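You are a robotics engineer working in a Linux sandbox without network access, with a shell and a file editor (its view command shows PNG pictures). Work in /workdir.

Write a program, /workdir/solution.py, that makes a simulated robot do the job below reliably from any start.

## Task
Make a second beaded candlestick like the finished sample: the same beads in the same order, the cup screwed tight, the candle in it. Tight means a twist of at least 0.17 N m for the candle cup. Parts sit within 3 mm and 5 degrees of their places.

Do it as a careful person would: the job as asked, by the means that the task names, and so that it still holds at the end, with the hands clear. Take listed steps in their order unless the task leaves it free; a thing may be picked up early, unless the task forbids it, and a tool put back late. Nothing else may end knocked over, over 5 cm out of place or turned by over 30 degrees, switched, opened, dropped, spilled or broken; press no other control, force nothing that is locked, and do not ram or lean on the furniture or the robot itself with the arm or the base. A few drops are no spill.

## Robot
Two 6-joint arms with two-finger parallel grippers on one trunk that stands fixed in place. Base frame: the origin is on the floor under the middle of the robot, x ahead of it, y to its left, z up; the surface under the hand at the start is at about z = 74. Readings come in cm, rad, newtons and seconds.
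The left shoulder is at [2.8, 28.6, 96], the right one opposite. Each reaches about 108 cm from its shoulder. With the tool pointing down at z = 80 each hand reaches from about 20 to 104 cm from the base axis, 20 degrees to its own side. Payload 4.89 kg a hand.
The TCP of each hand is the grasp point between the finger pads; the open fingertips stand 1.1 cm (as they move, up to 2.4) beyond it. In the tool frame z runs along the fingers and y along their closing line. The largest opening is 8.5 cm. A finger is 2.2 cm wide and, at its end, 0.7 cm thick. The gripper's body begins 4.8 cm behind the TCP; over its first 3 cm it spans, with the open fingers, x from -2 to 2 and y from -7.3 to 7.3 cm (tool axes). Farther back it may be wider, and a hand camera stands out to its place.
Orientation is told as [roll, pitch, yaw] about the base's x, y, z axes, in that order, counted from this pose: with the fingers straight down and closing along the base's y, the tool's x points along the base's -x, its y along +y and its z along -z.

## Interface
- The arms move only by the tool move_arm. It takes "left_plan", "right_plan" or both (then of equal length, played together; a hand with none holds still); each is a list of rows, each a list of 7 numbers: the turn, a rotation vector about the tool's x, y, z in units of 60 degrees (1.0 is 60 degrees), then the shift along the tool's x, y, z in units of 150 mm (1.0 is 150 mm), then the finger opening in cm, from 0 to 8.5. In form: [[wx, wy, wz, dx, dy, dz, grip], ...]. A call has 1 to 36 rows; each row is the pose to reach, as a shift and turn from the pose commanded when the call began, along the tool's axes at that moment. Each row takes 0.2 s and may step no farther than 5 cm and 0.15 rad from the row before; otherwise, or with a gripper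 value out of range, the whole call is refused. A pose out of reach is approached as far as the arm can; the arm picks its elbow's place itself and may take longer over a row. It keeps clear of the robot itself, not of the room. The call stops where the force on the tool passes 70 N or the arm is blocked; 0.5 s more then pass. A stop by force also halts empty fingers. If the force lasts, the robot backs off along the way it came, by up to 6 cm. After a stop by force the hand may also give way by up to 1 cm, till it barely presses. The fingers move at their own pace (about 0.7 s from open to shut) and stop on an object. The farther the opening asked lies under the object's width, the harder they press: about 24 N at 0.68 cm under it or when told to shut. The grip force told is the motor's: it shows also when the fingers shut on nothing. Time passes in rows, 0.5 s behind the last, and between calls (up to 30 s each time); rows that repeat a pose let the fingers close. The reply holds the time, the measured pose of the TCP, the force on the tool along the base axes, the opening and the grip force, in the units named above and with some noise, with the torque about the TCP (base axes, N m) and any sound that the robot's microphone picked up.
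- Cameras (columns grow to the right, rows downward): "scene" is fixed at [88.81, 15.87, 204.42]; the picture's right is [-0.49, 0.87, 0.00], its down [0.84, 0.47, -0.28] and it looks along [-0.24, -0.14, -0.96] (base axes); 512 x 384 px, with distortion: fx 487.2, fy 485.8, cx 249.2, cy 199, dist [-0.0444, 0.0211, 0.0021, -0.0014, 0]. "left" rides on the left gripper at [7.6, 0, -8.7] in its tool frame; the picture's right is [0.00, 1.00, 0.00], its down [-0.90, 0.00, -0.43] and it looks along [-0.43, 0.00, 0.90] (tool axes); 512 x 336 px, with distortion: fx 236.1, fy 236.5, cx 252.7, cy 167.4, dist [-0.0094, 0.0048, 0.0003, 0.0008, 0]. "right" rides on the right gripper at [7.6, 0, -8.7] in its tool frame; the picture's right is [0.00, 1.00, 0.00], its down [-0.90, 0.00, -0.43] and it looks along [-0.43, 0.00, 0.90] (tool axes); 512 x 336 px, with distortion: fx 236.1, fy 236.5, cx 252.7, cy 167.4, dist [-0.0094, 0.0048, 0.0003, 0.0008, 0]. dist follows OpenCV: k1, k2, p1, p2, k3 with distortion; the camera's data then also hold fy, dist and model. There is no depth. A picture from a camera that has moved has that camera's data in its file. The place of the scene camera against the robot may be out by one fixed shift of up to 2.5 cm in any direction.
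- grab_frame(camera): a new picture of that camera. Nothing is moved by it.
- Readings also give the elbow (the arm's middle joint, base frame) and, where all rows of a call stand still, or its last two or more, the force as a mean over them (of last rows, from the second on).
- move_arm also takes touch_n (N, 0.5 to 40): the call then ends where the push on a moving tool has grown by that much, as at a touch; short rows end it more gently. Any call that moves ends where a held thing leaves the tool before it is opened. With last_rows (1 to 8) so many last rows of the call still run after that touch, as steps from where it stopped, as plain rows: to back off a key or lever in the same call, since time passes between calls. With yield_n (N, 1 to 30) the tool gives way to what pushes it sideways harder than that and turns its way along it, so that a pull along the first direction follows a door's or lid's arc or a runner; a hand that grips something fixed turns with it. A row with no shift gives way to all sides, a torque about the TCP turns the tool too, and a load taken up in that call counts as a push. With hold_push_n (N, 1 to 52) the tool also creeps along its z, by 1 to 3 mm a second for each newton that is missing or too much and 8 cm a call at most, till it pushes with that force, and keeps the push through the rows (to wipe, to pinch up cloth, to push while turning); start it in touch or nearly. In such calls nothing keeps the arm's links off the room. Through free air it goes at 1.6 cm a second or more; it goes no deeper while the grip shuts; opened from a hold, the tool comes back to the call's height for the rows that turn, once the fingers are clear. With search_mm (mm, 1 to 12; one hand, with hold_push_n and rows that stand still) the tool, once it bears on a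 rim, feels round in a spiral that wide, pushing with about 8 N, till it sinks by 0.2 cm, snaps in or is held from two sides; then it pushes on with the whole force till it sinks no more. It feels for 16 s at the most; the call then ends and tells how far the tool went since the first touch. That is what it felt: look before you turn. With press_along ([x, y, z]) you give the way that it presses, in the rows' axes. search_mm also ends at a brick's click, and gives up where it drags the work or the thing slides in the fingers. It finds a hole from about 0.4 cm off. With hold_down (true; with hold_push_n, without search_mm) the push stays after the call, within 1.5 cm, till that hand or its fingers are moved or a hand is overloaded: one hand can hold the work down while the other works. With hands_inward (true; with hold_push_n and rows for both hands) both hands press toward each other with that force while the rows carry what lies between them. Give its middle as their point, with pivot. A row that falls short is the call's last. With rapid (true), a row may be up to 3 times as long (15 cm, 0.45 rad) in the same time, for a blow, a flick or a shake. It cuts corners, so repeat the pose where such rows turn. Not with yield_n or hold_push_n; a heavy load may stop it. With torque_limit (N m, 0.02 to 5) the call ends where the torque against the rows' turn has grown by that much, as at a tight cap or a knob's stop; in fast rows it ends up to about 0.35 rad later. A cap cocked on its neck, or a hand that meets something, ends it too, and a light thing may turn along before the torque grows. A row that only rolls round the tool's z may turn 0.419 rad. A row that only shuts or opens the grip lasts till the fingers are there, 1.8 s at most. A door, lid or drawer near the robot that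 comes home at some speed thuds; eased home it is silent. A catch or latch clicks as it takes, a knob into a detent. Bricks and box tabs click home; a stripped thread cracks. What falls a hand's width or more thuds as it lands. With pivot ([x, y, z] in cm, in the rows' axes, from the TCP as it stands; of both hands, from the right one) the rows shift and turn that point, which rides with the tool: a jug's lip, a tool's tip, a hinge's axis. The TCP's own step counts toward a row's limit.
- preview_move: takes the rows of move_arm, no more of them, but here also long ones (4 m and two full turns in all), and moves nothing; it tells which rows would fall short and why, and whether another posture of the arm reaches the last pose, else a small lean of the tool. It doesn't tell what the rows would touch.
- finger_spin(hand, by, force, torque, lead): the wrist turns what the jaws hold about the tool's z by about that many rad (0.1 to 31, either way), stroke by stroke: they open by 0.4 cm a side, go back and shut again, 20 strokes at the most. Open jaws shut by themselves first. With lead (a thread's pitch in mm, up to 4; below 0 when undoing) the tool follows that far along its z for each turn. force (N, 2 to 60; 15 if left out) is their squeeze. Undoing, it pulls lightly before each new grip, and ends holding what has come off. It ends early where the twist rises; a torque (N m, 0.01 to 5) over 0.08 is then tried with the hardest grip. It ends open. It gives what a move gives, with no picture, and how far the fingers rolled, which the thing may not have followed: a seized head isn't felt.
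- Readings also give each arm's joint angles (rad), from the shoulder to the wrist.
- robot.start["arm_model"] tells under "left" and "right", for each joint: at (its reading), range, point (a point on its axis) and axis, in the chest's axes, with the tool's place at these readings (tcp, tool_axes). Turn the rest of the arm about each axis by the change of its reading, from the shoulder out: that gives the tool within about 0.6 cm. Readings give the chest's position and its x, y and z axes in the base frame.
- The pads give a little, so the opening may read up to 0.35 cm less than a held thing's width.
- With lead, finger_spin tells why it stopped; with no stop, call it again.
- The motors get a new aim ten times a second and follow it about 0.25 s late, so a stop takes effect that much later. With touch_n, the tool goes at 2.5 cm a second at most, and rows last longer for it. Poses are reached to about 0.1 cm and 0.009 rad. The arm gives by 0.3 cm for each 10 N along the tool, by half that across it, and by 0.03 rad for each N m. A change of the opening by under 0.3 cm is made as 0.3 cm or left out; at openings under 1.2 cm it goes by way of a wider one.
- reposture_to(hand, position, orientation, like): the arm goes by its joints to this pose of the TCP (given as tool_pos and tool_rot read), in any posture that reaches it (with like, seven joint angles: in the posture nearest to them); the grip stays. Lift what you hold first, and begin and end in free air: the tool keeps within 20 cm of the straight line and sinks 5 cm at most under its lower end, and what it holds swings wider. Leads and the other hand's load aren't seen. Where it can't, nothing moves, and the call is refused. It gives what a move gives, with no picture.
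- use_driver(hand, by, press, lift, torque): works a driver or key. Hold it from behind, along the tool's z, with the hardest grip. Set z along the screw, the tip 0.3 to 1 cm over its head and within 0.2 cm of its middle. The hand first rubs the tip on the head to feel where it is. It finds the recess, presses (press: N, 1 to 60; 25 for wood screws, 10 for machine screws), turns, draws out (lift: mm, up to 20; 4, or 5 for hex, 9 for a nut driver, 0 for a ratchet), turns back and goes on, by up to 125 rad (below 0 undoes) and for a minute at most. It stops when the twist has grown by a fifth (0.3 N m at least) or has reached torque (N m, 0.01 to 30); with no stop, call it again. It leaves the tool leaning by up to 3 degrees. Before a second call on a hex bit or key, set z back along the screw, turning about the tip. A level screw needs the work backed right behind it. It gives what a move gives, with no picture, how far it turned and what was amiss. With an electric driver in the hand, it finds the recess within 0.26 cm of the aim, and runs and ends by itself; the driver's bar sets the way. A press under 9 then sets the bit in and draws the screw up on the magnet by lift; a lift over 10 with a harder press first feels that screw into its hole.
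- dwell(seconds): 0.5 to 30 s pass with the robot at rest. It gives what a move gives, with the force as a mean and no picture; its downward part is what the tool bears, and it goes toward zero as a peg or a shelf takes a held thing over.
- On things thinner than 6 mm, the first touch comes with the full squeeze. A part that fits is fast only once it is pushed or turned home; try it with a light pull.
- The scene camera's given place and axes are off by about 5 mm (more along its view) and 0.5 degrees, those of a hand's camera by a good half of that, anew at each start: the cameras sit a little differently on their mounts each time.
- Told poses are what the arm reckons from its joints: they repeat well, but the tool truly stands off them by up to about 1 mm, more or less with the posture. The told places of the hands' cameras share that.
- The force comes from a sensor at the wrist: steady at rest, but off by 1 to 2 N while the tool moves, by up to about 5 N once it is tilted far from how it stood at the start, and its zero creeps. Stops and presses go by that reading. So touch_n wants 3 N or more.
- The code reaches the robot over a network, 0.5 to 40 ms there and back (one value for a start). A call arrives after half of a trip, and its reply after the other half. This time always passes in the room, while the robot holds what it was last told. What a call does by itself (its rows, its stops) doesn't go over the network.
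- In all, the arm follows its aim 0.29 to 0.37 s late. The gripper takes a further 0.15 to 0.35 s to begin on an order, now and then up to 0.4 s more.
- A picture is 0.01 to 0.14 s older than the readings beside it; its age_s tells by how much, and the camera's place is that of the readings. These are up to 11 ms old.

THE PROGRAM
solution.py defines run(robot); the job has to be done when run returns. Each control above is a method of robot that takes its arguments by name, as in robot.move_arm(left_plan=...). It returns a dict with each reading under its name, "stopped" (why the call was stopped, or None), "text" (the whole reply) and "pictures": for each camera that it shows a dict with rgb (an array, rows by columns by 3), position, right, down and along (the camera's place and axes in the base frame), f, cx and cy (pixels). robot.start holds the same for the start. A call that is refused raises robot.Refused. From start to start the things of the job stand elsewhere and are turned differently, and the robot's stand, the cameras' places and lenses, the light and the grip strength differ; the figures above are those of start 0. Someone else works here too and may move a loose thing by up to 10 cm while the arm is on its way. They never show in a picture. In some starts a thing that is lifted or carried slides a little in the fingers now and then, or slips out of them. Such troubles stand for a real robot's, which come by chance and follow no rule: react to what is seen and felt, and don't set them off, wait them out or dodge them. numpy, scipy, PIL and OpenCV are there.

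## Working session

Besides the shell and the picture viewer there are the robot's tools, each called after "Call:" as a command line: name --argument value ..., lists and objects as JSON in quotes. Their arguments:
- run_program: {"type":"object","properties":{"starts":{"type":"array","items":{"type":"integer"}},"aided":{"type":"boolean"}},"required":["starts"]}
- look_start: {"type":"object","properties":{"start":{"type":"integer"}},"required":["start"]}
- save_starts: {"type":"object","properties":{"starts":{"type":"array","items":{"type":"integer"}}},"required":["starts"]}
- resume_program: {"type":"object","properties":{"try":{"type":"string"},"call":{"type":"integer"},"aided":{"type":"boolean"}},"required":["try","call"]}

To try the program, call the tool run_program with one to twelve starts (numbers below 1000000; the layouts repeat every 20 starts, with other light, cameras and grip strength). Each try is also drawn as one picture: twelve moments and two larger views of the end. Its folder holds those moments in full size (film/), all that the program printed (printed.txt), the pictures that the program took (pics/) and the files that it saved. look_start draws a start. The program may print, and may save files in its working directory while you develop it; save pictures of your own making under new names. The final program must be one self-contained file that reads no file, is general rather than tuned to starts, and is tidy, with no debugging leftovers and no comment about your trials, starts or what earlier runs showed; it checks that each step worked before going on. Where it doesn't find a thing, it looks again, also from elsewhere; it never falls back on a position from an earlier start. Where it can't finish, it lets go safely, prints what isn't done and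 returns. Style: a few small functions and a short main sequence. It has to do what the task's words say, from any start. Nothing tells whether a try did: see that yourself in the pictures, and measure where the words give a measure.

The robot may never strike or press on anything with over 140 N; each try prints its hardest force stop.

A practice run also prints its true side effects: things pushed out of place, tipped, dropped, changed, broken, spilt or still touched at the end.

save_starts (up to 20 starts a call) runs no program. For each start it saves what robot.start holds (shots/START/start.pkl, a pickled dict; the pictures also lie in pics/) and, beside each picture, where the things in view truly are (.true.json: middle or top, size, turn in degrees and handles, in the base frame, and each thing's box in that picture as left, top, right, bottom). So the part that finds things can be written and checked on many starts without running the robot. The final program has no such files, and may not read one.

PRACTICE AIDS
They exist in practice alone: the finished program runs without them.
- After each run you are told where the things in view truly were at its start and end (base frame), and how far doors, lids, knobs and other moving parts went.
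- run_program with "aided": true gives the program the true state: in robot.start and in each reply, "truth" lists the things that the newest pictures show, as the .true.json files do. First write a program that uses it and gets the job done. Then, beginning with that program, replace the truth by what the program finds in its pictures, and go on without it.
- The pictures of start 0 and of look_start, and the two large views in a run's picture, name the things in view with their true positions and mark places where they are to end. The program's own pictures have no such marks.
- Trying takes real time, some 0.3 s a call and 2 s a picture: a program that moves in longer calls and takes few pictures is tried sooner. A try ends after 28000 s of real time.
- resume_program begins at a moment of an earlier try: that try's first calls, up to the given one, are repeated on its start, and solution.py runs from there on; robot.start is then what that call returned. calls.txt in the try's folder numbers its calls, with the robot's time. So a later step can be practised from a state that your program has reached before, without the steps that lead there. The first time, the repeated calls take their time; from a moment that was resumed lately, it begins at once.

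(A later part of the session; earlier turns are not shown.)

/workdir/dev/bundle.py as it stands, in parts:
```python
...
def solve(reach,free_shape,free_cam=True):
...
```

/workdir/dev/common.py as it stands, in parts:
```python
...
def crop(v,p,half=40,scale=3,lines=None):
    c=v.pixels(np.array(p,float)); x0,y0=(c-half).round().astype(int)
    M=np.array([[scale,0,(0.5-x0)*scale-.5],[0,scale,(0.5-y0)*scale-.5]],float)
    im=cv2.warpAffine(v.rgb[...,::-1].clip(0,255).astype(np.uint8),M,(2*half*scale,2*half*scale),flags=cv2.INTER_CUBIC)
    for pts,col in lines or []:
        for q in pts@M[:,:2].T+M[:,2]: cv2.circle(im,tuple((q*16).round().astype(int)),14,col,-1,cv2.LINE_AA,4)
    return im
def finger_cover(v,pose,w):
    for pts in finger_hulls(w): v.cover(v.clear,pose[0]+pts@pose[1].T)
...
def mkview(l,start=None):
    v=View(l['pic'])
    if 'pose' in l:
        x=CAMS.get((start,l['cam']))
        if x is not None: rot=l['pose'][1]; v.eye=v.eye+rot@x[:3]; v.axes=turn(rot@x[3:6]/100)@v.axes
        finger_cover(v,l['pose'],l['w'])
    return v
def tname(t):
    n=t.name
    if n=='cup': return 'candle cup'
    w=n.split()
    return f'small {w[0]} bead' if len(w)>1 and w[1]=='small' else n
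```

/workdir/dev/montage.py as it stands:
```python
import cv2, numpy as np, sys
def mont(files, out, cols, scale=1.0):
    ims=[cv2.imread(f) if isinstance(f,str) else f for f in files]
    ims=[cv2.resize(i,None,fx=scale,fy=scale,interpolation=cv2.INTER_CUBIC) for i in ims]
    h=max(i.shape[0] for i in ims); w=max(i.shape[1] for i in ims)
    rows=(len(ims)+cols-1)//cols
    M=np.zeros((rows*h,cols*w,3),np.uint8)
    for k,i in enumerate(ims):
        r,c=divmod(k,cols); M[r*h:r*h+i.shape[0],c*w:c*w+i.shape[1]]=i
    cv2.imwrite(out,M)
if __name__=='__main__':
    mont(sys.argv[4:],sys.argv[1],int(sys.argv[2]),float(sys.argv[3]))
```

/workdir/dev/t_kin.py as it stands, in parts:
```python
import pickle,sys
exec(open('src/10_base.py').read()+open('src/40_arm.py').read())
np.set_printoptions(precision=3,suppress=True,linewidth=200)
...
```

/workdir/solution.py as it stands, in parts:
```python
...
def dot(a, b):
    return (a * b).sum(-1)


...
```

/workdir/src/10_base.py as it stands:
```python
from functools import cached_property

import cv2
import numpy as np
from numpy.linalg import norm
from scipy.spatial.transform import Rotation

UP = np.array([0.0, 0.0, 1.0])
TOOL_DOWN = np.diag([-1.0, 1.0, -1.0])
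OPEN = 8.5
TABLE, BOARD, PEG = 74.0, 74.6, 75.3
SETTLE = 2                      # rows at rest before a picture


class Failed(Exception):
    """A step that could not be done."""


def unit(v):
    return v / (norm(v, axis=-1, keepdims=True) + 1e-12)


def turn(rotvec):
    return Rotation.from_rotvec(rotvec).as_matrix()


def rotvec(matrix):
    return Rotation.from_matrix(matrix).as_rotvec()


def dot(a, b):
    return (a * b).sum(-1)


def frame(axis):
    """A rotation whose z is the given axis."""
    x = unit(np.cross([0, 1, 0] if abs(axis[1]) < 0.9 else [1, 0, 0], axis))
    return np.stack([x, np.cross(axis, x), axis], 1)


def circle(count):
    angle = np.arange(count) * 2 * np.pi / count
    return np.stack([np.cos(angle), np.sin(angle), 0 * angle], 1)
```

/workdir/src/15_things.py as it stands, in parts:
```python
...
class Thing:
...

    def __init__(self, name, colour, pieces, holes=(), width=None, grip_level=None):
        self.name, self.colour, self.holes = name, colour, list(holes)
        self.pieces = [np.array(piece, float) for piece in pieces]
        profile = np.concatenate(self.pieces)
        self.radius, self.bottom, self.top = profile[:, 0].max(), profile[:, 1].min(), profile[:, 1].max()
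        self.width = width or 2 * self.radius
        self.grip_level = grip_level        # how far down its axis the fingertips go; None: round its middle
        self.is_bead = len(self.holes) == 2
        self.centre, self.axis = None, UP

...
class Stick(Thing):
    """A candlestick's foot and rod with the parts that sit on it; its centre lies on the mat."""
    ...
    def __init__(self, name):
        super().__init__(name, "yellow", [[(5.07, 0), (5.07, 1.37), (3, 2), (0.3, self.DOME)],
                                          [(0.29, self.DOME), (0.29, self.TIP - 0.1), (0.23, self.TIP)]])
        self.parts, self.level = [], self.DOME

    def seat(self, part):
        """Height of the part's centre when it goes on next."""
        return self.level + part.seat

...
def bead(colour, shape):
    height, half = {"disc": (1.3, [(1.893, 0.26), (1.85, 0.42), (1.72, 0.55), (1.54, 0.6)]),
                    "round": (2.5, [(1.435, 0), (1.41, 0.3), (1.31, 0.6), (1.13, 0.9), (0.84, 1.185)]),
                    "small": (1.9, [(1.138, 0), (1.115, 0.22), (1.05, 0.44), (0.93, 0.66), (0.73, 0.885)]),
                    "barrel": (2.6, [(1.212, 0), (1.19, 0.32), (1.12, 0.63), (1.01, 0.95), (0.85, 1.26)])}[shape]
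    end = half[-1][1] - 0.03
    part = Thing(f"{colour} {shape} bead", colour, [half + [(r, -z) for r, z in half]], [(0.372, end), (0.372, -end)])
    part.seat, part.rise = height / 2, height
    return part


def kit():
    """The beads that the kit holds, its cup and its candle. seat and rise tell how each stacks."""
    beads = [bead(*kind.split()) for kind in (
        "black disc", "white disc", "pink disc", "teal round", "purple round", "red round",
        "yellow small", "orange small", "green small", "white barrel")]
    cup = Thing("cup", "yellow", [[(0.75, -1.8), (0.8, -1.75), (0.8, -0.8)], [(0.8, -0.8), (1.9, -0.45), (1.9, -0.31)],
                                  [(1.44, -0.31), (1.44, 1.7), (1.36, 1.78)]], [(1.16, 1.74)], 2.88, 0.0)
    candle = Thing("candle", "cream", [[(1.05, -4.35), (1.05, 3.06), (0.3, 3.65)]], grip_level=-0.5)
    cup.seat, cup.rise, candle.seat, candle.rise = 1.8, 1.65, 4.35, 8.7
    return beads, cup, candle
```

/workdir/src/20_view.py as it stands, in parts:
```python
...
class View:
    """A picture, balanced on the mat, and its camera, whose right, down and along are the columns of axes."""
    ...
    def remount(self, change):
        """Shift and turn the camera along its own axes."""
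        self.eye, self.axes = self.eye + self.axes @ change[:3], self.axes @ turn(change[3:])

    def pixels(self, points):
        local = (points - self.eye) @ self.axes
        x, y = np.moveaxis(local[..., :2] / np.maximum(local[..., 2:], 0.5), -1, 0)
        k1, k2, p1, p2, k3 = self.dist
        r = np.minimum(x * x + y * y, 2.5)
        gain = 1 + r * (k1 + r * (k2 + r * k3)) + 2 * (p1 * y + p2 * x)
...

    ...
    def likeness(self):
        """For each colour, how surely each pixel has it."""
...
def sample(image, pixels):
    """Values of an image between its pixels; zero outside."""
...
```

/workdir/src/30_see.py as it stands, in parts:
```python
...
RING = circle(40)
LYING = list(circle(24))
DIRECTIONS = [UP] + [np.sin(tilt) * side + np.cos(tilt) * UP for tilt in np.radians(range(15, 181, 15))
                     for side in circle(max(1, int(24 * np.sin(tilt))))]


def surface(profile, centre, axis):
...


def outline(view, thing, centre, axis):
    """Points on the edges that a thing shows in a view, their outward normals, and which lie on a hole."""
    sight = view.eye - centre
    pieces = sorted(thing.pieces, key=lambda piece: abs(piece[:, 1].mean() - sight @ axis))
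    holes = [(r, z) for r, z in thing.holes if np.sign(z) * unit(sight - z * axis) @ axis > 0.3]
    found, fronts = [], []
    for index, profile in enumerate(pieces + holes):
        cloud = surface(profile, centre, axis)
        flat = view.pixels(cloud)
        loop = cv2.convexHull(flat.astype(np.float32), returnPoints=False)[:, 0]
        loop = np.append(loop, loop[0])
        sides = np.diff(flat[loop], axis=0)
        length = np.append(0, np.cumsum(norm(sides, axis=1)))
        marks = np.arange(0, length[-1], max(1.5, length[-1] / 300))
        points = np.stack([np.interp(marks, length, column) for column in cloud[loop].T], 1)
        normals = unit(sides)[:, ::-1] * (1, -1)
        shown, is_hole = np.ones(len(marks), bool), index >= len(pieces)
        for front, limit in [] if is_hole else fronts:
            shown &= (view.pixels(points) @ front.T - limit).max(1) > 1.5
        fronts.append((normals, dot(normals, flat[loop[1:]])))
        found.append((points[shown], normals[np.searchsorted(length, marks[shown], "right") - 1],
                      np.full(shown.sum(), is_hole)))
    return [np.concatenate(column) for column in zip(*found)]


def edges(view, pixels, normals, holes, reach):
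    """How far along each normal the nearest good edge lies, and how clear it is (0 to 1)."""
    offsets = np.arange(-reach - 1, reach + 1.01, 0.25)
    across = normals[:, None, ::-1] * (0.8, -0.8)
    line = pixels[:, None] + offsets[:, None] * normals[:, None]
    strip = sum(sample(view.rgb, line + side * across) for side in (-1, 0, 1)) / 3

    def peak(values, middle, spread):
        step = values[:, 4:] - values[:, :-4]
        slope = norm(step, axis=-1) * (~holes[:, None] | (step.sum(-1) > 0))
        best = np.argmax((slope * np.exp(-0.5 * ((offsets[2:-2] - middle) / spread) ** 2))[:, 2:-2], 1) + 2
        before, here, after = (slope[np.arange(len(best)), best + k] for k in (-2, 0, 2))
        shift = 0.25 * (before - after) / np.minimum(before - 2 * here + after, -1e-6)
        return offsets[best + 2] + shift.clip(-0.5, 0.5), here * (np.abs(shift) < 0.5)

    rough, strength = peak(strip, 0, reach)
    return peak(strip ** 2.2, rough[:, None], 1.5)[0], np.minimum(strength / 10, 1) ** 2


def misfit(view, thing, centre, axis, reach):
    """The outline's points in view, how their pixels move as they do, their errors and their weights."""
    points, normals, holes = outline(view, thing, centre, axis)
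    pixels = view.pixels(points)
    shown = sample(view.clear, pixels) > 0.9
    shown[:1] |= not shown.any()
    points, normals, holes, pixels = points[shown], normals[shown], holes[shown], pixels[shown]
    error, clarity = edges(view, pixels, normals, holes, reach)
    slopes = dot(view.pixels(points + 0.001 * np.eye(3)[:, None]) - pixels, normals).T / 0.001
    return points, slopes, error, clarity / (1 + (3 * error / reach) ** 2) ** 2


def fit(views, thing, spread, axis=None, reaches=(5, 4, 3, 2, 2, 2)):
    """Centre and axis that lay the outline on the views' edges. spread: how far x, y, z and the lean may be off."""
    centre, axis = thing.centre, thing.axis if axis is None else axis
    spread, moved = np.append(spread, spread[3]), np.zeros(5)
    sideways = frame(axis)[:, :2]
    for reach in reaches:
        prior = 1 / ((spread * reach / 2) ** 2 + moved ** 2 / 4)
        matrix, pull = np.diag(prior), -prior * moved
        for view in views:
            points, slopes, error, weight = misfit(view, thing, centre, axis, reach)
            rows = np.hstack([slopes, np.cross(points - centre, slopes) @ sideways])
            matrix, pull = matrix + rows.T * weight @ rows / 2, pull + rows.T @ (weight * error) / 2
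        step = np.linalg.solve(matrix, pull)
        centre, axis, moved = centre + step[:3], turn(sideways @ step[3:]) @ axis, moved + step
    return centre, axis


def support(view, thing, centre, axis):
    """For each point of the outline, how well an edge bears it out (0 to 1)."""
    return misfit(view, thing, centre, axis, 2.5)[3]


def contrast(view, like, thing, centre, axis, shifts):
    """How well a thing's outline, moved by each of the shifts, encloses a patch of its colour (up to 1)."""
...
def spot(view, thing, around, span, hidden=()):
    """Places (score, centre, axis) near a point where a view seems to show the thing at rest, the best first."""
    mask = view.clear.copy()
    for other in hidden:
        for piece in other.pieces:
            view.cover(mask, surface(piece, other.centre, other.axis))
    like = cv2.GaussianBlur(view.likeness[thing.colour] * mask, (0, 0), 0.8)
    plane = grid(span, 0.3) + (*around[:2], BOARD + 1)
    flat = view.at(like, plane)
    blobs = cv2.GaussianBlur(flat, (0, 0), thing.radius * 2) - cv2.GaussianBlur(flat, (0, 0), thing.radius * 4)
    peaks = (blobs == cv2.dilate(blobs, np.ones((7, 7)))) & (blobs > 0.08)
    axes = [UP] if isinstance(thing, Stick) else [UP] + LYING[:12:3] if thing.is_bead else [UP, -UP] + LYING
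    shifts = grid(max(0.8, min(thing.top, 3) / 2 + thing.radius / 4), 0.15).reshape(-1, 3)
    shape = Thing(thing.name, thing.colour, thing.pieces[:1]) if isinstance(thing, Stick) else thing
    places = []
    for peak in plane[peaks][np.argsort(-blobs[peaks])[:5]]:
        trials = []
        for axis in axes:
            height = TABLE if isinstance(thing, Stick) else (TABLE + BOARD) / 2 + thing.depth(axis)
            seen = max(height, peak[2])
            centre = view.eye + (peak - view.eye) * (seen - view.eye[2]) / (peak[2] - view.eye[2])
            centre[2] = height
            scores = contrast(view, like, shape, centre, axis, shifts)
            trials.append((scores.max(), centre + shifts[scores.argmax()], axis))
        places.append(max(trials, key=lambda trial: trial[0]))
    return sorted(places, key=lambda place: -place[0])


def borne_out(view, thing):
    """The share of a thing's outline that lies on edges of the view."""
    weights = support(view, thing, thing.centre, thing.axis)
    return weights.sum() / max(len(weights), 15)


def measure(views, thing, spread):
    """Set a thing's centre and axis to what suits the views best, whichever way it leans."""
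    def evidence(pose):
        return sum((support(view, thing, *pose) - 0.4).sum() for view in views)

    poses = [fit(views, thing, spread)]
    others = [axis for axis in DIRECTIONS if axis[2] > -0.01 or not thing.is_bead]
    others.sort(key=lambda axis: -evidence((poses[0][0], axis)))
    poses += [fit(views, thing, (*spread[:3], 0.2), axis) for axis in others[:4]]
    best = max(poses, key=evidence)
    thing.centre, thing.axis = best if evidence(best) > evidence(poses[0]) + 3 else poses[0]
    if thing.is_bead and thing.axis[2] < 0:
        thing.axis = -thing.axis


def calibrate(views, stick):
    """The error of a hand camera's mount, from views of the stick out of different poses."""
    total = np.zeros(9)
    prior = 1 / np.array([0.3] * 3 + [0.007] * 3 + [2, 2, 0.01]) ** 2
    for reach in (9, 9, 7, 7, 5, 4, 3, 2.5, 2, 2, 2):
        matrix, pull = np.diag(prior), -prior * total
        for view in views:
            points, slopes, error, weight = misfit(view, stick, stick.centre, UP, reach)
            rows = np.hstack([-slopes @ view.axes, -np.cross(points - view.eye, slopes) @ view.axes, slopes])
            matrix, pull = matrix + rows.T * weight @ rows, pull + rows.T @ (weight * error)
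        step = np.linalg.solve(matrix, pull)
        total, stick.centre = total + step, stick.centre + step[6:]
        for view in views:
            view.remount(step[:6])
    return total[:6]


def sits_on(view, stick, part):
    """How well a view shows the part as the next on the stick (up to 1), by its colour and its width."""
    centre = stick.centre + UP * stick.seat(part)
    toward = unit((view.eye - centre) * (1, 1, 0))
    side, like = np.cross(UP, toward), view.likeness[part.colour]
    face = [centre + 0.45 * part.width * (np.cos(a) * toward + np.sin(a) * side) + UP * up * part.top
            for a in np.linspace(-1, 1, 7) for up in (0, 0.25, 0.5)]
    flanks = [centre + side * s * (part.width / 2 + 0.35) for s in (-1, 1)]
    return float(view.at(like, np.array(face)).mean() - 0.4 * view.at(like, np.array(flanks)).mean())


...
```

```bash
cd /workdir && python3 - <<'EOF'
s=open('src/30_see.py').read()
i=s.index("def sits_on")
s=s[:i]+'''def shown_at(views, part, centre):
    """How well the best of the views shows an upright part at a place (up to 1), by its colour and its width."""
    scores = []
    for view in views:
        toward = unit((view.eye - centre) * (1, 1, 0))
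        side, like = np.cross(UP, toward), view.likeness[part.colour] * view.clear
        face = [centre + 0.45 * part.width * (np.cos(a) * toward + np.sin(a) * side) + UP * up * part.top
                for a in np.linspace(-1, 1, 7) for up in (0, 0.25, 0.5)]
        flanks = [centre + side * s * (part.width / 2 + 0.35) for s in (-1, 1)]
        scores.append(view.at(like, np.array(face)).mean() - 0.4 * view.at(like, np.array(flanks)).mean())
    return max(scores)


def read_beads(views, centre, beads):
    """The full stack of beads, from the foot up, that suits the views best; None if they leave a bead in doubt."""
    @lru_cache(maxsize=None)
    def score(part, level):
        return shown_at(views, part, centre + UP * (level + part.seat))

    stacks, full = [(0.0, 1.0, Stick.DOME, [])], []
    while stacks:
        stacks = [(total + part.rise * score(part, level), min(least, score(part, level)),
                   round(level + part.rise, 2), parts + [part])
                  for total, least, level, parts in stacks for part in beads if part not in parts]
        stacks.sort(key=lambda stack: -stack[0] / (stack[2] - Stick.DOME))
        full += [stack for stack in stacks if 0.4 < Stick.TIP - stack[2] <= 1.5]
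        stacks = [stack for stack in stacks if Stick.TIP - stack[2] > 1.5][:10]
    _, least, _, parts = max(full, key=lambda stack: stack[0], default=(0, 0, 0, None))
    return parts if least > 0.25 else None
'''
open('src/30_see.py','w').write(s)
s=open('src/10_base.py').read()
s=s.replace("import cached_property","import cached_property, lru_cache")
open('src/10_base.py','w').write(s)
EOF
cat > dev/t7.py <<'EOF'
from common import *
rows={}; ims=[]
for d in sorted(glob.glob('runs/006*')):
    s=d[-3:]; L=pickle.load(open(d+'/log.pkl','rb')); beads,cup,candle=kit()
    for l in L:
        if l['tag']=='sample':
            v=mkview(l,s); c=np.array([t['centre'] for t in l['truth'] if 'sample' in t['name']][0]); c[2]=74
            t=time.time(); r=read_beads([v],c+np.random.randn(3)*.08,beads); print(s,r and ''.join(b.name[0] for b in r),round(time.time()-t,2),end='; ')
    for b in beads+[cup,candle]:
        ls=[l for l in L if l['tag']==tname(b)][:2]
        if len(ls)<2: continue
        tr=[t for t in ls[1]['truth'] if t['name']==tname(b)][0]; c=np.array(tr['centre']); vs=[mkview(l,s) for l in ls]
        t=time.time(); p=spot(vs[0],b,c,6)[0]; b.centre,b.axis=p[1:]
        measure(vs[:1],b,(.4,.4,.3,.1)); one=(b.centre-c,np.degrees(np.arccos(b.axis[2])),borne_out(vs[0],b))
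        measure(vs,b,(.3,.3,.3,.1)); tilt=np.degrees(np.arccos(b.axis[2].clip(-1,1))); T=tr['tilt'] if not b.is_bead else min(tr['tilt'],180-tr['tilt'])
        rows.setdefault(b.name,[]).append((*(b.centre-c),tilt-T,one[1]-T,p[0],one[2],borne_out(vs[0],b),borne_out(vs[1],b),time.time()-t))
        if abs(tilt-T)>4 or norm(b.centre-c)>.2 or T>5: print('\n',s,b.name,T,round(tilt,1),round(one[1],1),(b.centre-c).round(2),end=' ')
print()
for k,r in rows.items():
    r=np.array(r); print(f'{k:20s}',len(r),'mean',r[:,:3].mean(0).round(2),'rms',np.sqrt((r[:,:5]**2).mean(0)).round(2),'min',r[:,5:9].min(0).round(2),r[:,9].mean().round(2))
EOF
python3 dev/t7.py
```

```text
100 btywppow 0.05; 100 btywppow 0.05; 
 100 black disc bead 0 4.2 2.6 [0.03 0.06 0.1 ] 
 100 pink disc bead 14 14.3 12.8 [0.01 0.02 0.  ] 
 100 cup 102 101.5 88.8 [0.02 0.06 0.04] 122 btywppow 0.05; 122 btywppow 0.05; 
 122 black disc bead 16 15.9 11.1 [-0.19  0.01  0.18] 
 122 purple round bead 0 0.7 2.7 [-0.17 -0.08  0.34] 
 122 white barrel bead 0 1.4 1.6 [-0.18 -0.06  0.22] 
 122 cup 102 102.3 102.4 [-0.24 -0.12  0.27] 
 122 candle 0 0.4 0.5 [-0.14 -0.2   0.22] 143 btywppow 0.05; 143 btywppow 0.04; 
 143 orange small bead 62 61.4 62.7 [ 0.02 -0.04 -0.09] 
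 143 cup 0 166.7 167.0 [ 0.09 -0.02 -0.42] 166 btywppow 0.05; 166 btywppow 0.04; 
 166 orange small bead 44 44.0 43.4 [-0.03 -0.08  0.01] 
 166 cup 102 89.4 89.0 [0.24 0.15 0.  ] 188 btywppow 0.05; 188 btywppow 0.04; 
 188 pink disc bead 0 7.1 5.9 [-0.03  0.09 -0.18] 211 btywppow 0.04; 211 btywppow 0.04; 
 211 black disc bead 0 4.2 1.2 [ 0.04 -0.05  0.03] 
 211 pink disc bead 22 19.7 20.0 [-0.01 -0.   -0.07] 
 211 cup 102 91.2 89.9 [ 0.08 -0.15 -0.1 ] 
 211 candle 0 178.0 0.1 [ 0.03  0.11 -1.32] 232 btywppow 0.05; 232 btywppow 0.04; 
 232 black disc bead 0 72.9 30.0 [-0.02 -0.43  0.07] 
 232 white disc bead 14 13.4 12.9 [-0.05 -0.02 -0.02] 
 232 purple round bead 0 2.6 2.0 [-0.14  0.02  0.32] 
 232 white barrel bead 0 2.4 2.1 [-0.07  0.11  0.22] 
 232 cup 0 2.1 2.0 [-0.33 -0.16  0.39] 
 232 candle 0 179.2 179.6 [-0.3  -0.39 -0.92] 257 btywppow 0.05; 257 btywppow 0.04; 
 257 yellow small bead 81 76.3 76.3 [ 0.04 -0.    0.01] 
 257 cup 102 89.5 89.7 [-0.04  0.15  0.11] 
black disc bead      8 mean [-0.02 -0.05  0.07] rms [ 0.08  0.16  0.08 25.91 10.93] min [0.34 0.3  0.23 0.18] 0.33
white disc bead      8 mean [-0.02 -0.    0.01] rms [0.04 0.02 0.02 0.98 1.36] min [0.64 0.89 0.84 0.7 ] 0.33
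pink disc bead       8 mean [ 0.    0.03 -0.03] rms [0.04 0.05 0.07 2.85 2.54] min [0.65 0.66 0.56 0.4 ] 0.33
teal round bead      8 mean [-0.02 -0.01  0.04] rms [0.05 0.04 0.05 1.38 1.41] min [0.71 0.77 0.75 0.56] 0.31
purple round bead    8 mean [-0.04  0.02  0.1 ] rms [0.09 0.06 0.17 1.27 2.01] min [0.61 0.7  0.65 0.56] 0.3
yellow small bead    8 mean [-0.    0.01  0.01] rms [0.04 0.01 0.03 2.31 2.  ] min [0.69 0.84 0.78 0.71] 0.28
orange small bead    8 mean [-0.   -0.01 -0.  ] rms [0.03 0.04 0.05 1.24 1.2 ] min [0.65 0.84 0.83 0.49] 0.28
white barrel bead    8 mean [-0.03  0.03  0.02] rms [0.08 0.06 0.12 1.43 1.38] min [0.62 0.88 0.82 0.58] 0.3
cup                  8 mean [-0.02 -0.    0.04] rms [ 0.17  0.12  0.23 59.39 59.74] min [0.38 0.37 0.39 0.28] 0.91
candle               8 mean [-0.05 -0.06 -0.26] rms [ 0.13  0.16  0.57 89.3  63.51] min [0.39 0.93 0.91 0.49] 0.48
```

```bash
cd /workdir && cat >> dev/common.py <<'EOF'
def overlay(v,b,half=36,scale=3.5,centre=None):
    pts,sl,e,w=misfit(v,b,b.centre,b.axis,2.5); px=v.pixels(pts)
    return crop(v,b.centre if centre is None else centre,half,scale,[(px[w>.4],(0,255,0)),(px[w<=.4],(0,0,255))])
def own_cal(L):
    out={}
    for cam in('left','right'):
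        ls=[l for l in L if l['cam']==cam and l['tag']=='foot']
        tr=[[t['centre'] for t in l['truth'] if 'bare' in t['name']][0] for l in ls]
        vs=[mkview(l) for l,t in zip(ls,tr) if t==tr[-1]]; st=Stick('foot'); st.centre=spot(vs[0],st,np.array(tr[-1]),12)[0][1]
        out[cam]=calibrate(vs,st)
    return out
def calview(l,cal):
    v=View(l['pic']); v.remount(cal[l['cam']]); finger_cover(v,l['pose'],l['w']); return v
EOF
sed -i 's/(2\*half\*scale,2\*half\*scale)/(int(2*half*scale),)*2/' dev/common.py
python3 - <<'EOF'
s=open('/workdir/dev/t7.py').read()
s=s.replace("beads,cup,candle=kit()\n","beads,cup,candle=kit(); cal=own_cal(L)\n").replace("mkview(l,s)","calview(l,cal)")
s=s.replace("        if abs(tilt-T)","        if b.name in('cup','black disc bead'): ims+=[overlay(v,b) for v in vs]\n        if abs(tilt-T)")
s=s.replace("; print(s,r and ''.join(b.name[0] for b in r),round(time.time()-t,2),end='; ')","; assert ''.join(b.name[0] for b in r)=='btywppow'")
s+="mont(ims[8:],'view/a.png',6)\n"
open('/workdir/dev/t7.py','w').write(s)
EOF
python3 dev/t7.py
```

```text
 100 black disc bead 0 4.6 2.6 [-0.12  0.07  0.38] 
 100 white disc bead 0 0.6 0.2 [-0.19 -0.    0.36] 
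 100 pink disc bead 14 14.2 12.8 [-0.09 -0.05  0.32] 
 100 teal round bead 0 0.3 0.6 [-0.13 -0.15  0.41] 
 100 purple round bead 0 0.5 0.9 [-0.19  0.18  0.32] 
 100 yellow small bead 0 0.8 0.6 [-0.09 -0.01  0.38] 
 100 orange small bead 0 1.2 1.1 [-0.07 -0.05  0.32] 
 100 white barrel bead 0 1.7 1.4 [-0.02  0.22  0.21] 
 100 cup 102 92.7 89.2 [-0.03 -0.03  0.14] 
 100 candle 0 0.6 0.6 [-0.13 -0.11  0.3 ] 
 122 black disc bead 16 16.3 9.3 [-0.04  0.03  0.1 ] 
 122 purple round bead 0 1.6 2.7 [-0.06  0.01  0.23] 
 122 yellow small bead 0 3.0 1.1 [-0.15  0.03  0.18] 
 122 orange small bead 0 0.8 0.4 [-0.07 -0.05  0.23] 
 122 cup 102 102.5 102.6 [-0.11 -0.05  0.17] 
 143 white disc bead 0 0.9 1.5 [-0.05 -0.08  0.2 ] 
 143 teal round bead 0 1.8 1.7 [ 0.01 -0.08  0.24] 
 143 yellow small bead 0 1.3 1.2 [-0.09 -0.06  0.17] 
 143 orange small bead 62 61.6 62.4 [ 0.03 -0.12  0.1 ] 
 166 white disc bead 0 0.3 0.7 [-0.14 -0.04  0.18] 
 166 pink disc bead 0 1.2 1.2 [-0.1  -0.17  0.15] 
 166 teal round bead 0 0.9 1.0 [-0.1  -0.11  0.16] 
 166 yellow small bead 0 1.4 0.9 [-0.13 -0.01  0.16] 
 166 orange small bead 44 42.7 43.6 [-0.15 -0.12  0.1 ] 
 166 cup 102 89.0 88.4 [0.26 0.08 0.15] 
 188 pink disc bead 0 27.1 5.5 [-0.01  0.09 -0.11] 
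 211 black disc bead 0 5.1 1.2 [ 0.04 -0.18  0.19] 
 211 pink disc bead 22 19.7 19.9 [-0.03 -0.11  0.07] 
 211 teal round bead 0 1.8 2.1 [-0.1  -0.12  0.19] 
 211 cup 102 92.6 90.0 [ 0.13 -0.24 -0.06] 
 211 candle 0 178.2 0.5 [ 0.11  0.05 -1.26] 
 232 black disc bead 0 71.7 35.4 [ 0.17 -0.53  0.02] 
 232 white disc bead 14 13.7 13.0 [-0.09 -0.    0.07] 
 232 cup 0 172.3 167.5 [-0.02 -0.21 -0.47] 
 232 candle 0 1.0 0.0 [-0.06 -0.24  0.1 ] 
 257 teal round bead 0 2.0 1.8 [ 0.04 -0.01  0.21] 
 257 purple round bead 0 0.3 0.8 [-0.13 -0.02  0.16] 
 257 yellow small bead 81 75.9 76.0 [ 0.05 -0.02  0.16] 
 257 cup 102 89.4 89.5 [-0.    0.09  0.07] 
black disc bead      8 mean [ 0.   -0.09  0.14] rms [ 0.1   0.2   0.17 25.53 13.32] min [0.34 0.37 0.27 0.24] 0.33
white disc bead      8 mean [-0.06 -0.03  0.17] rms [0.1  0.04 0.19 0.7  1.33] min [0.54 0.89 0.86 0.64] 0.33
pink disc bead       8 mean [-0.04 -0.02  0.13] rms [0.06 0.09 0.18 9.67 2.46] min [0.62 0.65 0.57 0.41] 0.33
teal round bead      8 mean [-0.05 -0.05  0.2 ] rms [0.07 0.09 0.22 1.38 1.43] min [0.68 0.76 0.79 0.54] 0.31
purple round bead    8 mean [-0.01 -0.    0.14] rms [0.1  0.09 0.16 1.4  2.35] min [0.65 0.69 0.68 0.39] 0.3
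yellow small bead    8 mean [-0.06 -0.    0.18] rms [0.09 0.04 0.2  2.48 2.06] min [0.67 0.84 0.77 0.63] 0.28
orange small bead    8 mean [-0.04 -0.05  0.14] rms [0.08 0.08 0.17 1.38 1.16] min [0.71 0.84 0.81 0.54] 0.29
white barrel bead    8 mean [-0.   -0.    0.06] rms [0.05 0.11 0.09 1.36 1.43] min [0.61 0.88 0.85 0.53] 0.3
cup                  8 mean [ 0.03 -0.04  0.02] rms [ 0.11  0.13  0.2  61.42 59.88] min [0.38 0.39 0.4  0.28] 0.92
candle               8 mean [-0.02 -0.05 -0.07] rms [ 0.1   0.11  0.46 62.99  0.43] min [0.39 0.93 0.92 0.62] 0.5
```

View /workdir/view/a.png

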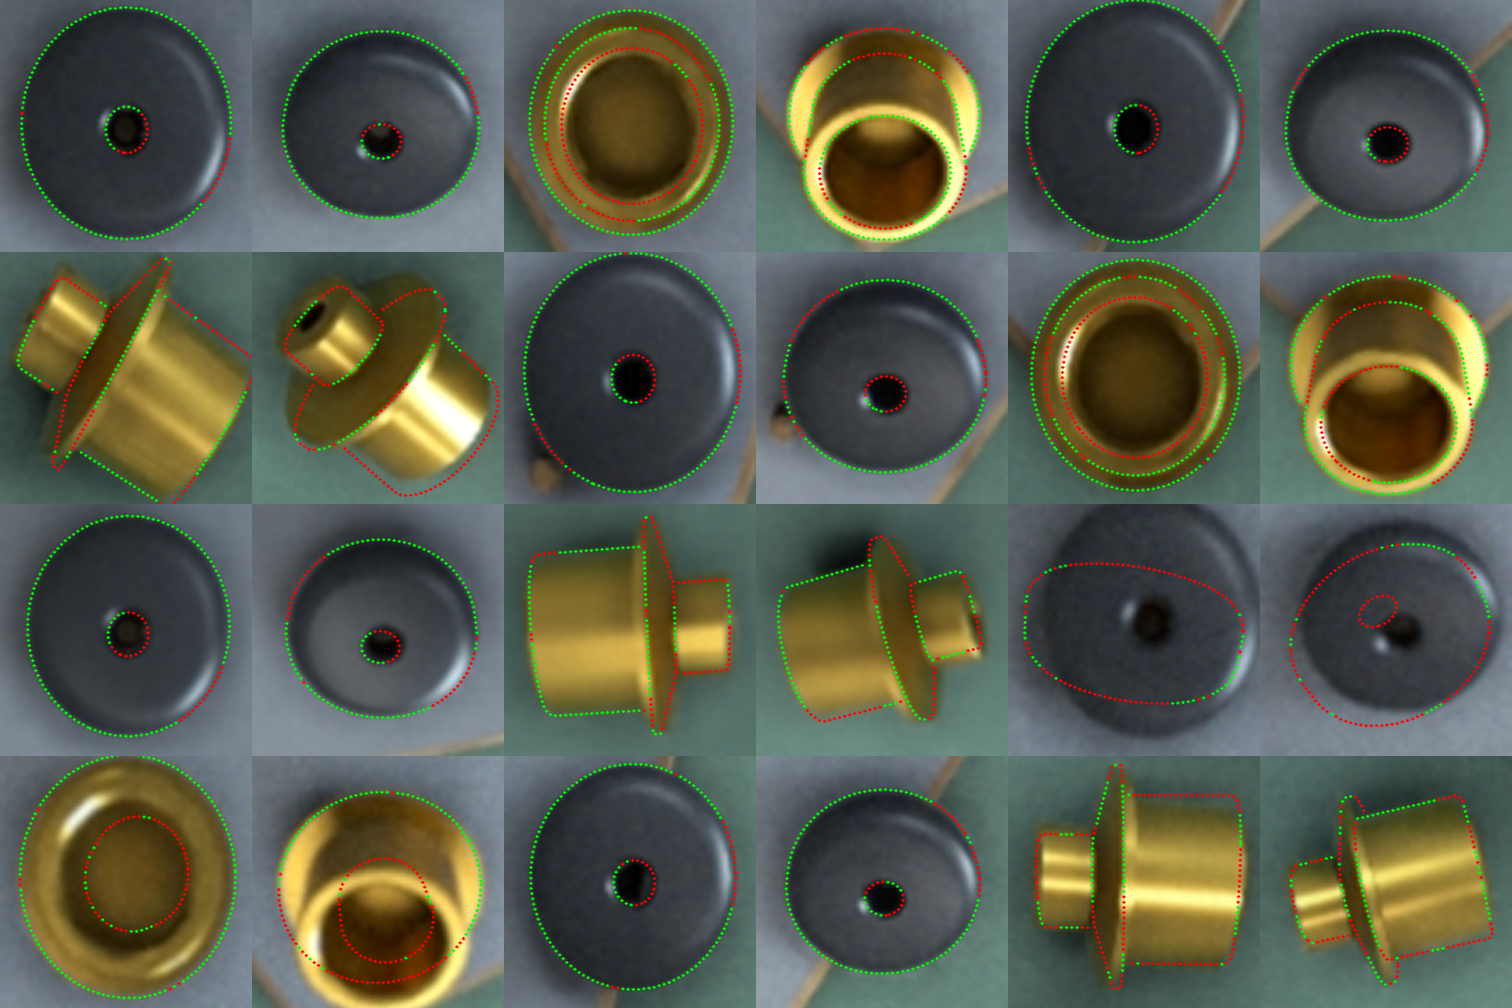

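```bash
cd /workdir && python3 - <<'EOF'
s=open('src/30_see.py').read()
i=s.index("def outline"); j=s.index("def misfit")
s=s[:i]+'''def outline(view, thing, centre, axis):
    """Points on the edges that a thing shows in a view, their outward normals, and which lie on a hole."""
    sight = view.eye - centre
    pieces = sorted(thing.pieces, key=lambda piece: abs(piece[:, 1].mean() - sight @ axis))
    holes = [(r, z) for r, z in thing.holes if np.sign(z) * unit(sight - z * axis) @ axis > 0.3]
    loops = [hull(view, surface(profile, centre, axis)) for profile in pieces + holes]
    found = []
    for index, (points, pixels, normals) in enumerate(loops):
        shown = np.ones(len(points), bool)
        covers = loops[:index] + ([] if isinstance(thing, Stick) else loops[index + 1:len(pieces)])
        for _, rim, outward in covers if index < len(pieces) else []:
            shown &= (pixels @ outward[::3].T - dot(rim, outward)[::3]).max(1) > 1.5
        found.append((points[shown], normals[shown], np.full(shown.sum(), index >= len(pieces))))
    return [np.concatenate(column) for column in zip(*found)]


def hull(view, cloud):
    """Evenly spaced points round a cloud as a view shows it, their pixels and their outward normals."""
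    flat = view.pixels(cloud)
    loop = cv2.convexHull(flat.astype(np.float32), returnPoints=False)[:, 0]
    loop = np.append(loop, loop[0])
    sides = np.diff(flat[loop], axis=0)
    length = np.append(0, np.cumsum(norm(sides, axis=1)))
    marks = np.arange(0, length[-1], max(1.5, length[-1] / 300))
    points = np.stack([np.interp(marks, length, column) for column in cloud[loop].T], 1)
    return points, view.pixels(points), unit(sides)[np.searchsorted(length, marks, "right") - 1, ::-1] * (1, -1)


def edges(view, colour, pixels, normals, holes, reach):
    """How far along each normal the likeliest edge lies, and how clear it is (0 to 1)."""
    offsets = np.arange(-reach - 1.25, reach + 1.26, 0.25)
    line = pixels[:, None] + offsets[:, None] * normals[:, None]
    strip = sum(sample(view.rgb, line + side * normals[:, None, ::-1] * (1, -1)) for side in (-1.2, -0.4, 0.4, 1.2)) / 4
    like = view.likeness[colour]
    colour_ends = (sample(like, line - 2 * normals[:, None]) - sample(like, line + 2 * normals[:, None]))[:, 3:-3]
    rows, offsets = np.arange(len(pixels)), offsets[3:-3]
    lighter = (strip[:, 6:] - strip[:, :-6]).sum(-1) > 0

    def peak(values, favour):
        slope = norm(values[:, 6:] - values[:, :-6], axis=-1) * (lighter | ~holes[:, None])
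        best = np.argmax((slope * favour)[:, 2:-2], 1) + 2
        before, here, after = (slope[rows, best + k] for k in (-2, 0, 2))
        shift = 0.25 * (before - after) / np.minimum(before - 2 * here + after, -1e-6)
        return offsets[best] + shift.clip(-0.5, 0.5), here * (np.abs(shift) < 1.5)

    rough, strength = peak(strip, np.exp(-0.5 * (offsets / reach) ** 2) * (0.3 + colour_ends.clip(0) * ~holes[:, None]))
    fine, _ = peak(strip ** 2.2, np.abs(offsets - rough[:, None]) < 0.9)
    return fine, np.minimum(strength / (6 + 0.07 * strip.mean((1, 2))), 1) ** 2


'''+s[j:]
s=s.replace("edges(view, pixels, normals, holes, reach)\n","edges(view, thing.colour, pixels, normals, holes, reach)\n")
s=s.replace('''LYING = list(circle(24))
DIRECTIONS = [UP] + [np.sin(tilt) * side + np.cos(tilt) * UP for tilt in np.radians(range(15, 181, 15))
                     for side in circle(max(1, int(24 * np.sin(tilt))))]
''','''

def leaning(tilts, count=24):
    """Directions all round, at each of the tilts (degrees) from the vertical."""
    return [np.sin(tilt) * side + np.cos(tilt) * UP for tilt in np.radians(tilts)
            for side in circle(max(1, round(count * np.sin(tilt))))]
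''')
s=s.replace("    axes = [UP] if isinstance(thing, Stick) else [UP] + LYING[:12:3] if thing.is_bead else [UP, -UP] + LYING\n","")
s=s.replace("for axis in axes:","for axis in leaning(thing.rests, 6 if thing.is_bead else 24):")
s=s.replace("scores = contrast(view, like, shape, centre, axis, shifts)","scores = contrast(view, like, shape, centre, axis, shifts) - 0.05 * (axis[2] < 1)")
s=s.replace('''def support(view, thing, centre, axis):
    """For each point of the outline, how well an edge bears it out (0 to 1)."""
    return misfit(view, thing, centre, axis, 2.5)[3]


''','')
i=s.index("def borne_out"); j=s.index("def calibrate")
s=s[:i]+'''def borne_out(view, thing):
    """The share of a thing's outline that lies on edges of the view."""
    weights = misfit(view, thing, thing.centre, thing.axis, 3)[3]
    return weights.sum() / max(len(weights), 15)


def measure(views, thing, spread):
    """Set a thing's centre and axis to what suits the views best, whichever way it leans."""
    def evidence(centre, axis, reach=3):
        return sum((misfit(view, thing, centre, axis, reach)[3] - 0.35).sum() for view in views)

    first = fit(views, thing, spread)
    others = leaning(range(0, max(thing.rests) + 1, 15))
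    others.sort(key=lambda axis: -evidence(first[0], axis, 6))
    poses = [fit(views, thing, (*spread[:3], 0.2), axis) for axis in [UP] + others[:4]]
    best = max(poses, key=lambda pose: evidence(*pose))
    thing.centre, thing.axis = best if evidence(*best) > evidence(*first) + 4 else first
    if thing.is_bead and thing.axis[2] < 0:
        thing.axis = -thing.axis


'''+s[j:]
s=s.replace("reaches=(5, 4, 3, 2, 2, 2)","reaches=(7, 6, 5, 4, 3, 2, 2, 2)")
open('src/30_see.py','w').write(s)
s=open('src/15_things.py').read()
s=s.replace("holes=(), width=None, grip_level=None):","holes=(), rests=(0,), width=None, grip_level=None):")
s=s.replace("        self.width = width or","        self.rests = rests                  # the tilts, in degrees, at which it comes to rest\n        self.width = width or")
s=s.replace("[(0.372, end), (0.372, -end)])","[(0.372, end), (0.372, -end)],\n                 (0, 90))")
s=s.replace("[(1.16, 1.74)], 2.88, 0.0)","[(1.12, 1.74), (0.3, -1.8)],\n                (0, 102, 180), 2.88, 0.0)").replace("grip_level=-0.5","rests=(0, 90), grip_level=-0.5")
s=s.replace("self.is_bead = len(self.holes) == 2","self.is_bead = name.endswith(\"bead\")")
open('src/15_things.py','w').write(s)
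EOF
cat > dev/bundle2.py <<'EOF'
from common import *
res={}; out={}
for d in sorted(glob.glob('runs/006*')):
  s=d[-3:]; L=pickle.load(open(d+'/log.pkl','rb')); cal=own_cal(L)
  for cam in('left','right'):
    items=[]; vs=[]; objs={}
    for l in L:
        if l['cam']!=cam: continue
        v=calview(l,cal); vs.append(v)
        for t in l['truth']:
            beads,cup,candle=kit(); K={tname(b):b for b in beads+[cup,candle]}; K['bare candlestick foot']=Stick('foot')
            if t['name'] not in K or t['tilt'] not in(0,180): continue
            b=K[t['name']]; c=np.array(t['centre'])-(UP*9.3 if b.name=='foot' else 0)
            if norm(c-v.eye)>(42 if b.name=='foot' else 27) or v.at(v.clear,c+circle(6)).min()<.5: continue
            key=(t['name'],tuple(c)); b.centre=c.copy(); b.true=c; items.append((v,objs.setdefault(key,b),key))
    idx={k:6+3*i for i,k in enumerate(objs)}; tot=np.zeros(6)
    for reach in(7,6,5,4,3,3,2,2,2):
        N=6+3*len(objs); H=np.zeros((N,N)); g=np.zeros(N)
        for v,b,k in items:
            P,S,e,w=misfit(v,b,b.centre,UP,reach); J=np.hstack([-S@v.axes,-np.cross(P-v.eye,S)@v.axes,S]); ii=np.r_[0:6,idx[k]:idx[k]+3]
            H[np.ix_(ii,ii)]+=J.T*w@J/2; g[ii]+=J.T@(w*e)/2
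        for k,b in objs.items(): ii=np.arange(3)+idx[k]; H[ii,ii]+=1/.05**2; g[ii]+=(b.true-b.centre)/.05**2
        dx=np.linalg.solve(H+1e-3*np.eye(N),g); tot+=dx[:6]
        for v in vs: v.remount(dx[:6])
        for k,b in objs.items(): b.centre=b.centre+dx[idx[k]:idx[k]+3]
    out[(s,cam)]=cal[cam]+tot
    print(s,cam,'foot-only error: shift',(-tot[:3]).round(2),'deg',np.degrees(-tot[3:]).round(2),'foot dz',[round(float((b.centre-b.true)[2]),2) for b in objs.values() if b.name=='foot'])
    for v,b,k in items:
        P,S,e,w=misfit(v,b,b.centre,UP,3); q=P-b.centre; r=norm(q[:,:2],axis=1); n=b.name.split()[-2] if b.is_bead else b.name
        for ri,zi,ei,wi,si in zip(r,q[:,2],e,w,norm(S,axis=1)):
            if wi>.05: res.setdefault((n,round(ri*4)/4 if ri>.5 else .3,round(zi*2)/2 if abs(zi)<5 else round(zi/6)*6),[]).append((ei,ei/si))
for k in sorted(res):
    r=np.array(res[k])
    if len(r)>250: print(k[0],float(k[1]),float(k[2]),len(r),'%.2f px %.3f cm mad %.2f'%(*np.median(r,0),np.median(np.abs(r[:,0]-np.median(r[:,0])))))
pickle.dump(out,open('dev/cams2.pkl','wb'))
EOF
python3 dev/bundle2.py
```

```text
100 left foot-only error: shift [ 0.06  0.07 -0.1 ] deg [0.05 0.04 0.06] foot dz [0.0]
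100 right foot-only error: shift [ 0.08  0.03 -0.  ] deg [ 0.01 -0.09  0.13] foot dz [-0.02]
122 left foot-only error: shift [-0.   -0.04 -0.18] deg [-0.14  0.05 -0.01] foot dz [0.0]
122 right foot-only error: shift [-0.01 -0.03 -0.16] deg [-0.05  0.1  -0.08] foot dz [0.05]
143 left foot-only error: shift [-0.05  0.06 -0.2 ] deg [ 0.08  0.07 -0.01] foot dz [0.03]
143 right foot-only error: shift [ 0.01  0.05 -0.08] deg [ 0.09 -0.05  0.09] foot dz [-0.03]
166 left foot-only error: shift [-0.03 -0.02 -0.21] deg [-0.05  0.06 -0.11] foot dz [0.01]
166 right foot-only error: shift [-0.05  0.03 -0.07] deg [ 0.03  0.06 -0.08] foot dz [-0.02]
188 left foot-only error: shift [ 0.03  0.04 -0.09] deg [-0.05 -0.08 -0.01] foot dz [-0.04]
188 right foot-only error: shift [-0.02  0.06 -0.02] deg [0.1  0.01 0.07] foot dz [0.02]
211 left foot-only error: shift [-0.02 -0.04 -0.19] deg [-0.11  0.1  -0.06] foot dz [0.02]
211 right foot-only error: shift [-0.07  0.08 -0.06] deg [ 0.13  0.18 -0.12] foot dz [-0.02]
232 left foot-only error: shift [ 0.04  0.06 -0.07] deg [ 0.06 -0.04 -0.  ] foot dz [-0.02]
232 right foot-only error: shift [-0.06  0.04 -0.11] deg [ 0.05  0.16 -0.1 ] foot dz [-0.01]
257 left foot-only error: shift [ 0.01  0.02 -0.17] deg [ 0.   -0.07  0.07] foot dz [0.01]
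257 right foot-only error: shift [-0.02  0.09 -0.13] deg [ 0.13  0.09 -0.04] foot dz [-0.01]
barrel 0.3 1.0 904 0.00 px 0.000 cm mad 0.34
barrel 0.75 1.5 258 -0.12 px -0.008 cm mad 0.15
barrel 1.0 1.0 290 -0.04 px -0.003 cm mad 0.29
barrel 1.25 -0.5 345 -0.04 px -0.002 cm mad 0.15
barrel 1.25 0.0 607 -0.07 px -0.004 cm mad 0.14
barrel 1.25 0.5 746 0.02 px 0.001 cm mad 0.13
candle 1.0 -4.5 522 -0.39 px -0.032 cm mad 0.79
candle 1.0 3.0 1730 -0.02 px -0.001 cm mad 0.14
cup 1.0 1.5 1691 0.21 px 0.016 cm mad 0.57
cup 1.5 1.5 766 0.01 px 0.001 cm mad 0.33
cup 2.0 -0.5 1870 -0.00 px -0.000 cm mad 0.28
disc 0.3 0.5 2654 0.15 px 0.010 cm mad 0.37
disc 1.75 -0.5 2141 -0.10 px -0.007 cm mad 0.36
disc 1.75 0.5 4051 -0.01 px -0.001 cm mad 0.19
disc 2.0 -0.5 1537 -0.22 px -0.017 cm mad 0.34
disc 2.0 0.0 476 -0.12 px -0.009 cm mad 0.22
disc 2.0 0.5 3978 0.02 px 0.001 cm mad 0.17
foot 0.3 2.5 992 -0.16 px -0.018 cm mad 0.18
foot 0.3 3.0 608 -0.14 px -0.014 cm mad 0.18
foot 0.3 3.5 537 -0.16 px -0.015 cm mad 0.15
foot 0.3 4.0 523 -0.16 px -0.016 cm mad 0.19
foot 0.3 4.5 492 -0.16 px -0.015 cm mad 0.20
foot 0.3 6.0 3140 -0.11 px -0.010 cm mad 0.21
foot 0.3 12.0 3180 -0.05 px -0.004 cm mad 0.18
foot 0.3 18.0 2120 -0.16 px -0.012 cm mad 0.35
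foot 5.0 0.0 6080 -0.01 px -0.001 cm mad 0.32
foot 5.0 0.5 301 -0.47 px -0.043 cm mad 0.48
foot 5.0 1.0 343 -0.07 px -0.007 cm mad 0.26
foot 5.0 1.5 12558 0.01 px 0.001 cm mad 0.24
round 0.3 1.0 2599 0.08 px 0.005 cm mad 0.33
round 1.25 -1.0 663 -0.48 px -0.033 cm mad 0.49
round 1.25 -0.5 1292 -0.24 px -0.017 cm mad 0.39
round 1.25 0.5 1387 0.02 px 0.001 cm mad 0.20
round 1.25 1.0 1089 -0.04 px -0.002 cm mad 0.20
round 1.5 -0.5 1310 -0.18 px -0.012 cm mad 0.25
round 1.5 0.0 2033 -0.02 px -0.001 cm mad 0.19
round 1.5 0.5 2406 0.00 px 0.000 cm mad 0.20
small 0.3 1.0 2112 0.14 px 0.008 cm mad 0.36
small 1.0 -0.5 1296 -0.09 px -0.006 cm mad 0.29
small 1.0 0.0 1482 -0.05 px -0.003 cm mad 0.23
small 1.0 0.5 1576 0.00 px 0.000 cm mad 0.22
small 1.25 0.0 1954 -0.01 px -0.000 cm mad 0.16
```

```bash
cd /workdir && sed -i 's/(5.07, 0), (5.07, 1.37)/(5.055, 0), (5.055, 1.37)/; s/(0.29, self.DOME), (0.29, self.TIP - 0.1)/(0.28, self.DOME), (0.28, self.TIP - 0.1)/; s/(1.12, 1.74)/(1.135, 1.74)/; s/0.372/0.38/g' src/15_things.py && python3 dev/bundle2.py | head -16 | awk '{print}' | cut -c1-100 | head -6 && python3 dev/t7.py
```

```text
100 left foot-only error: shift [ 0.07  0.09 -0.07] deg [0.09 0.04 0.06] foot dz [0.02]
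100 right foot-only error: shift [0.09 0.03 0.05] deg [ 0.02 -0.09  0.11] foot dz [-0.02]
122 left foot-only error: shift [ 0.01 -0.03 -0.12] deg [-0.11  0.03 -0.02] foot dz [0.0]
122 right foot-only error: shift [-0.01 -0.01 -0.09] deg [ 0.    0.09 -0.07] foot dz [0.05]
143 left foot-only error: shift [-0.05  0.08 -0.14] deg [0.14 0.07 0.01] foot dz [0.04]
143 right foot-only error: shift [ 0.01  0.06 -0.01] deg [ 0.12 -0.06  0.09] foot dz [-0.03]Traceback (most recent call last):
  File "/workdir/dev/t7.py", line 8, in <module>
    t=time.time(); r=read_beads([v],c+np.random.randn(3)*.08,beads); assert ''.join(b.name[0] for b in r)=='btywppow'
                                                                                                       ^
TypeError: 'NoneType' object is not iterable
```

```bash
cd /workdir && python3 - <<'EOF'
s=open('/workdir/dev/t7.py').read()
s=s.replace("; assert ''.join(b.name[0] for b in r)=='btywppow'","\n            st=Stick('m'); sc=[]\n            for k in(0,3,6,9,2,4,7,1): sc.append(shown_at([v],beads[k],c+UP*st.seat(beads[k]))); st.add(beads[k])\n            if min(sc)<.5 or not r or ''.join(b.name[0] for b in r)!='btywppow': print(s,r and ''.join(b.name[0] for b in r),np.round(sc,2))")
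s=s.replace("norm(b.centre-c)>.2","norm(b.centre-c)>.3")
open('/workdir/dev/t7.py','w').write(s)
EOF
python3 dev/t7.py
```

```text
 100 black disc bead 0 4.7 3.3 [ 0.07  0.17 -0.  ] 
 100 pink disc bead 14 15.2 13.2 [-0.03  0.07  0.11] 
 100 cup 102 101.5 102.1 [ 0.02  0.17 -0.18] 122 btywppow [0.75 0.99 0.99 0.6  0.96 1.   0.94 0.47]

 122 black disc bead 16 16.4 9.9 [-0.02  0.03  0.06] 
 122 cup 102 102.1 102.7 [-0.1  -0.04  0.13] 
 143 orange small bead 62 61.8 63.3 [ 0.05 -0.1   0.05] 
 166 black disc bead 0 4.0 2.2 [ 0.13 -0.06  0.09] 
 166 orange small bead 44 43.2 44.0 [-0.13 -0.13  0.07] 
 166 cup 102 103.5 102.8 [ 0.14 -0.05 -0.02] 188 btywppow [0.7  0.99 0.99 0.49 0.96 1.   0.92 0.52]

 211 black disc bead 0 5.4 2.0 [ 0.07 -0.15  0.14] 
 211 pink disc bead 22 20.0 19.2 [-0.02 -0.11  0.05] 
 211 cup 102 101.3 100.8 [ 0.05 -0.15 -0.03] 
 232 white disc bead 14 14.0 13.5 [-0.09  0.02  0.02] 
 257 yellow small bead 81 76.2 76.1 [0.05 0.   0.12] 
 257 cup 102 101.3 101.0 [-0.05 -0.04 -0.1 ] 
black disc bead      8 mean [ 0.04 -0.03  0.06] rms [0.07 0.11 0.07 3.54 3.78] min [0.35 0.73 0.67 0.63] 0.63
white disc bead      8 mean [-0.04 -0.01  0.11] rms [0.07 0.04 0.12 1.3  1.81] min [0.62 0.91 0.89 0.67] 0.63
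pink disc bead       8 mean [-0.02  0.    0.1 ] rms [0.05 0.09 0.11 1.77 2.36] min [0.66 0.71 0.57 0.69] 0.64
teal round bead      8 mean [-0.05 -0.03  0.14] rms [0.07 0.07 0.15 2.12 2.15] min [0.7  0.9  0.87 0.59] 0.57
purple round bead    8 mean [0.04 0.01 0.05] rms [0.08 0.1  0.09 2.18 2.72] min [0.68 0.78 0.77 0.64] 0.57
yellow small bead    8 mean [-0.04  0.01  0.12] rms [0.07 0.05 0.12 2.89 2.69] min [0.67 0.88 0.84 0.72] 0.51
orange small bead    8 mean [-0.03 -0.02  0.08] rms [0.07 0.08 0.1  2.22 1.96] min [0.68 0.88 0.87 0.55] 0.52
white barrel bead    8 mean [ 0.04 -0.02 -0.02] rms [0.07 0.08 0.07 1.82 2.  ] min [0.59 0.91 0.89 0.72] 0.56
cup                  8 mean [ 0.01 -0.02 -0.  ] rms [0.07 0.11 0.09 1.28 1.41] min [0.43 0.63 0.63 0.57] 1.39
candle               8 mean [ 0.03  0.04 -0.  ] rms [0.11 0.09 0.05 1.55 0.49] min [0.38 0.97 0.95 0.65] 0.62
```

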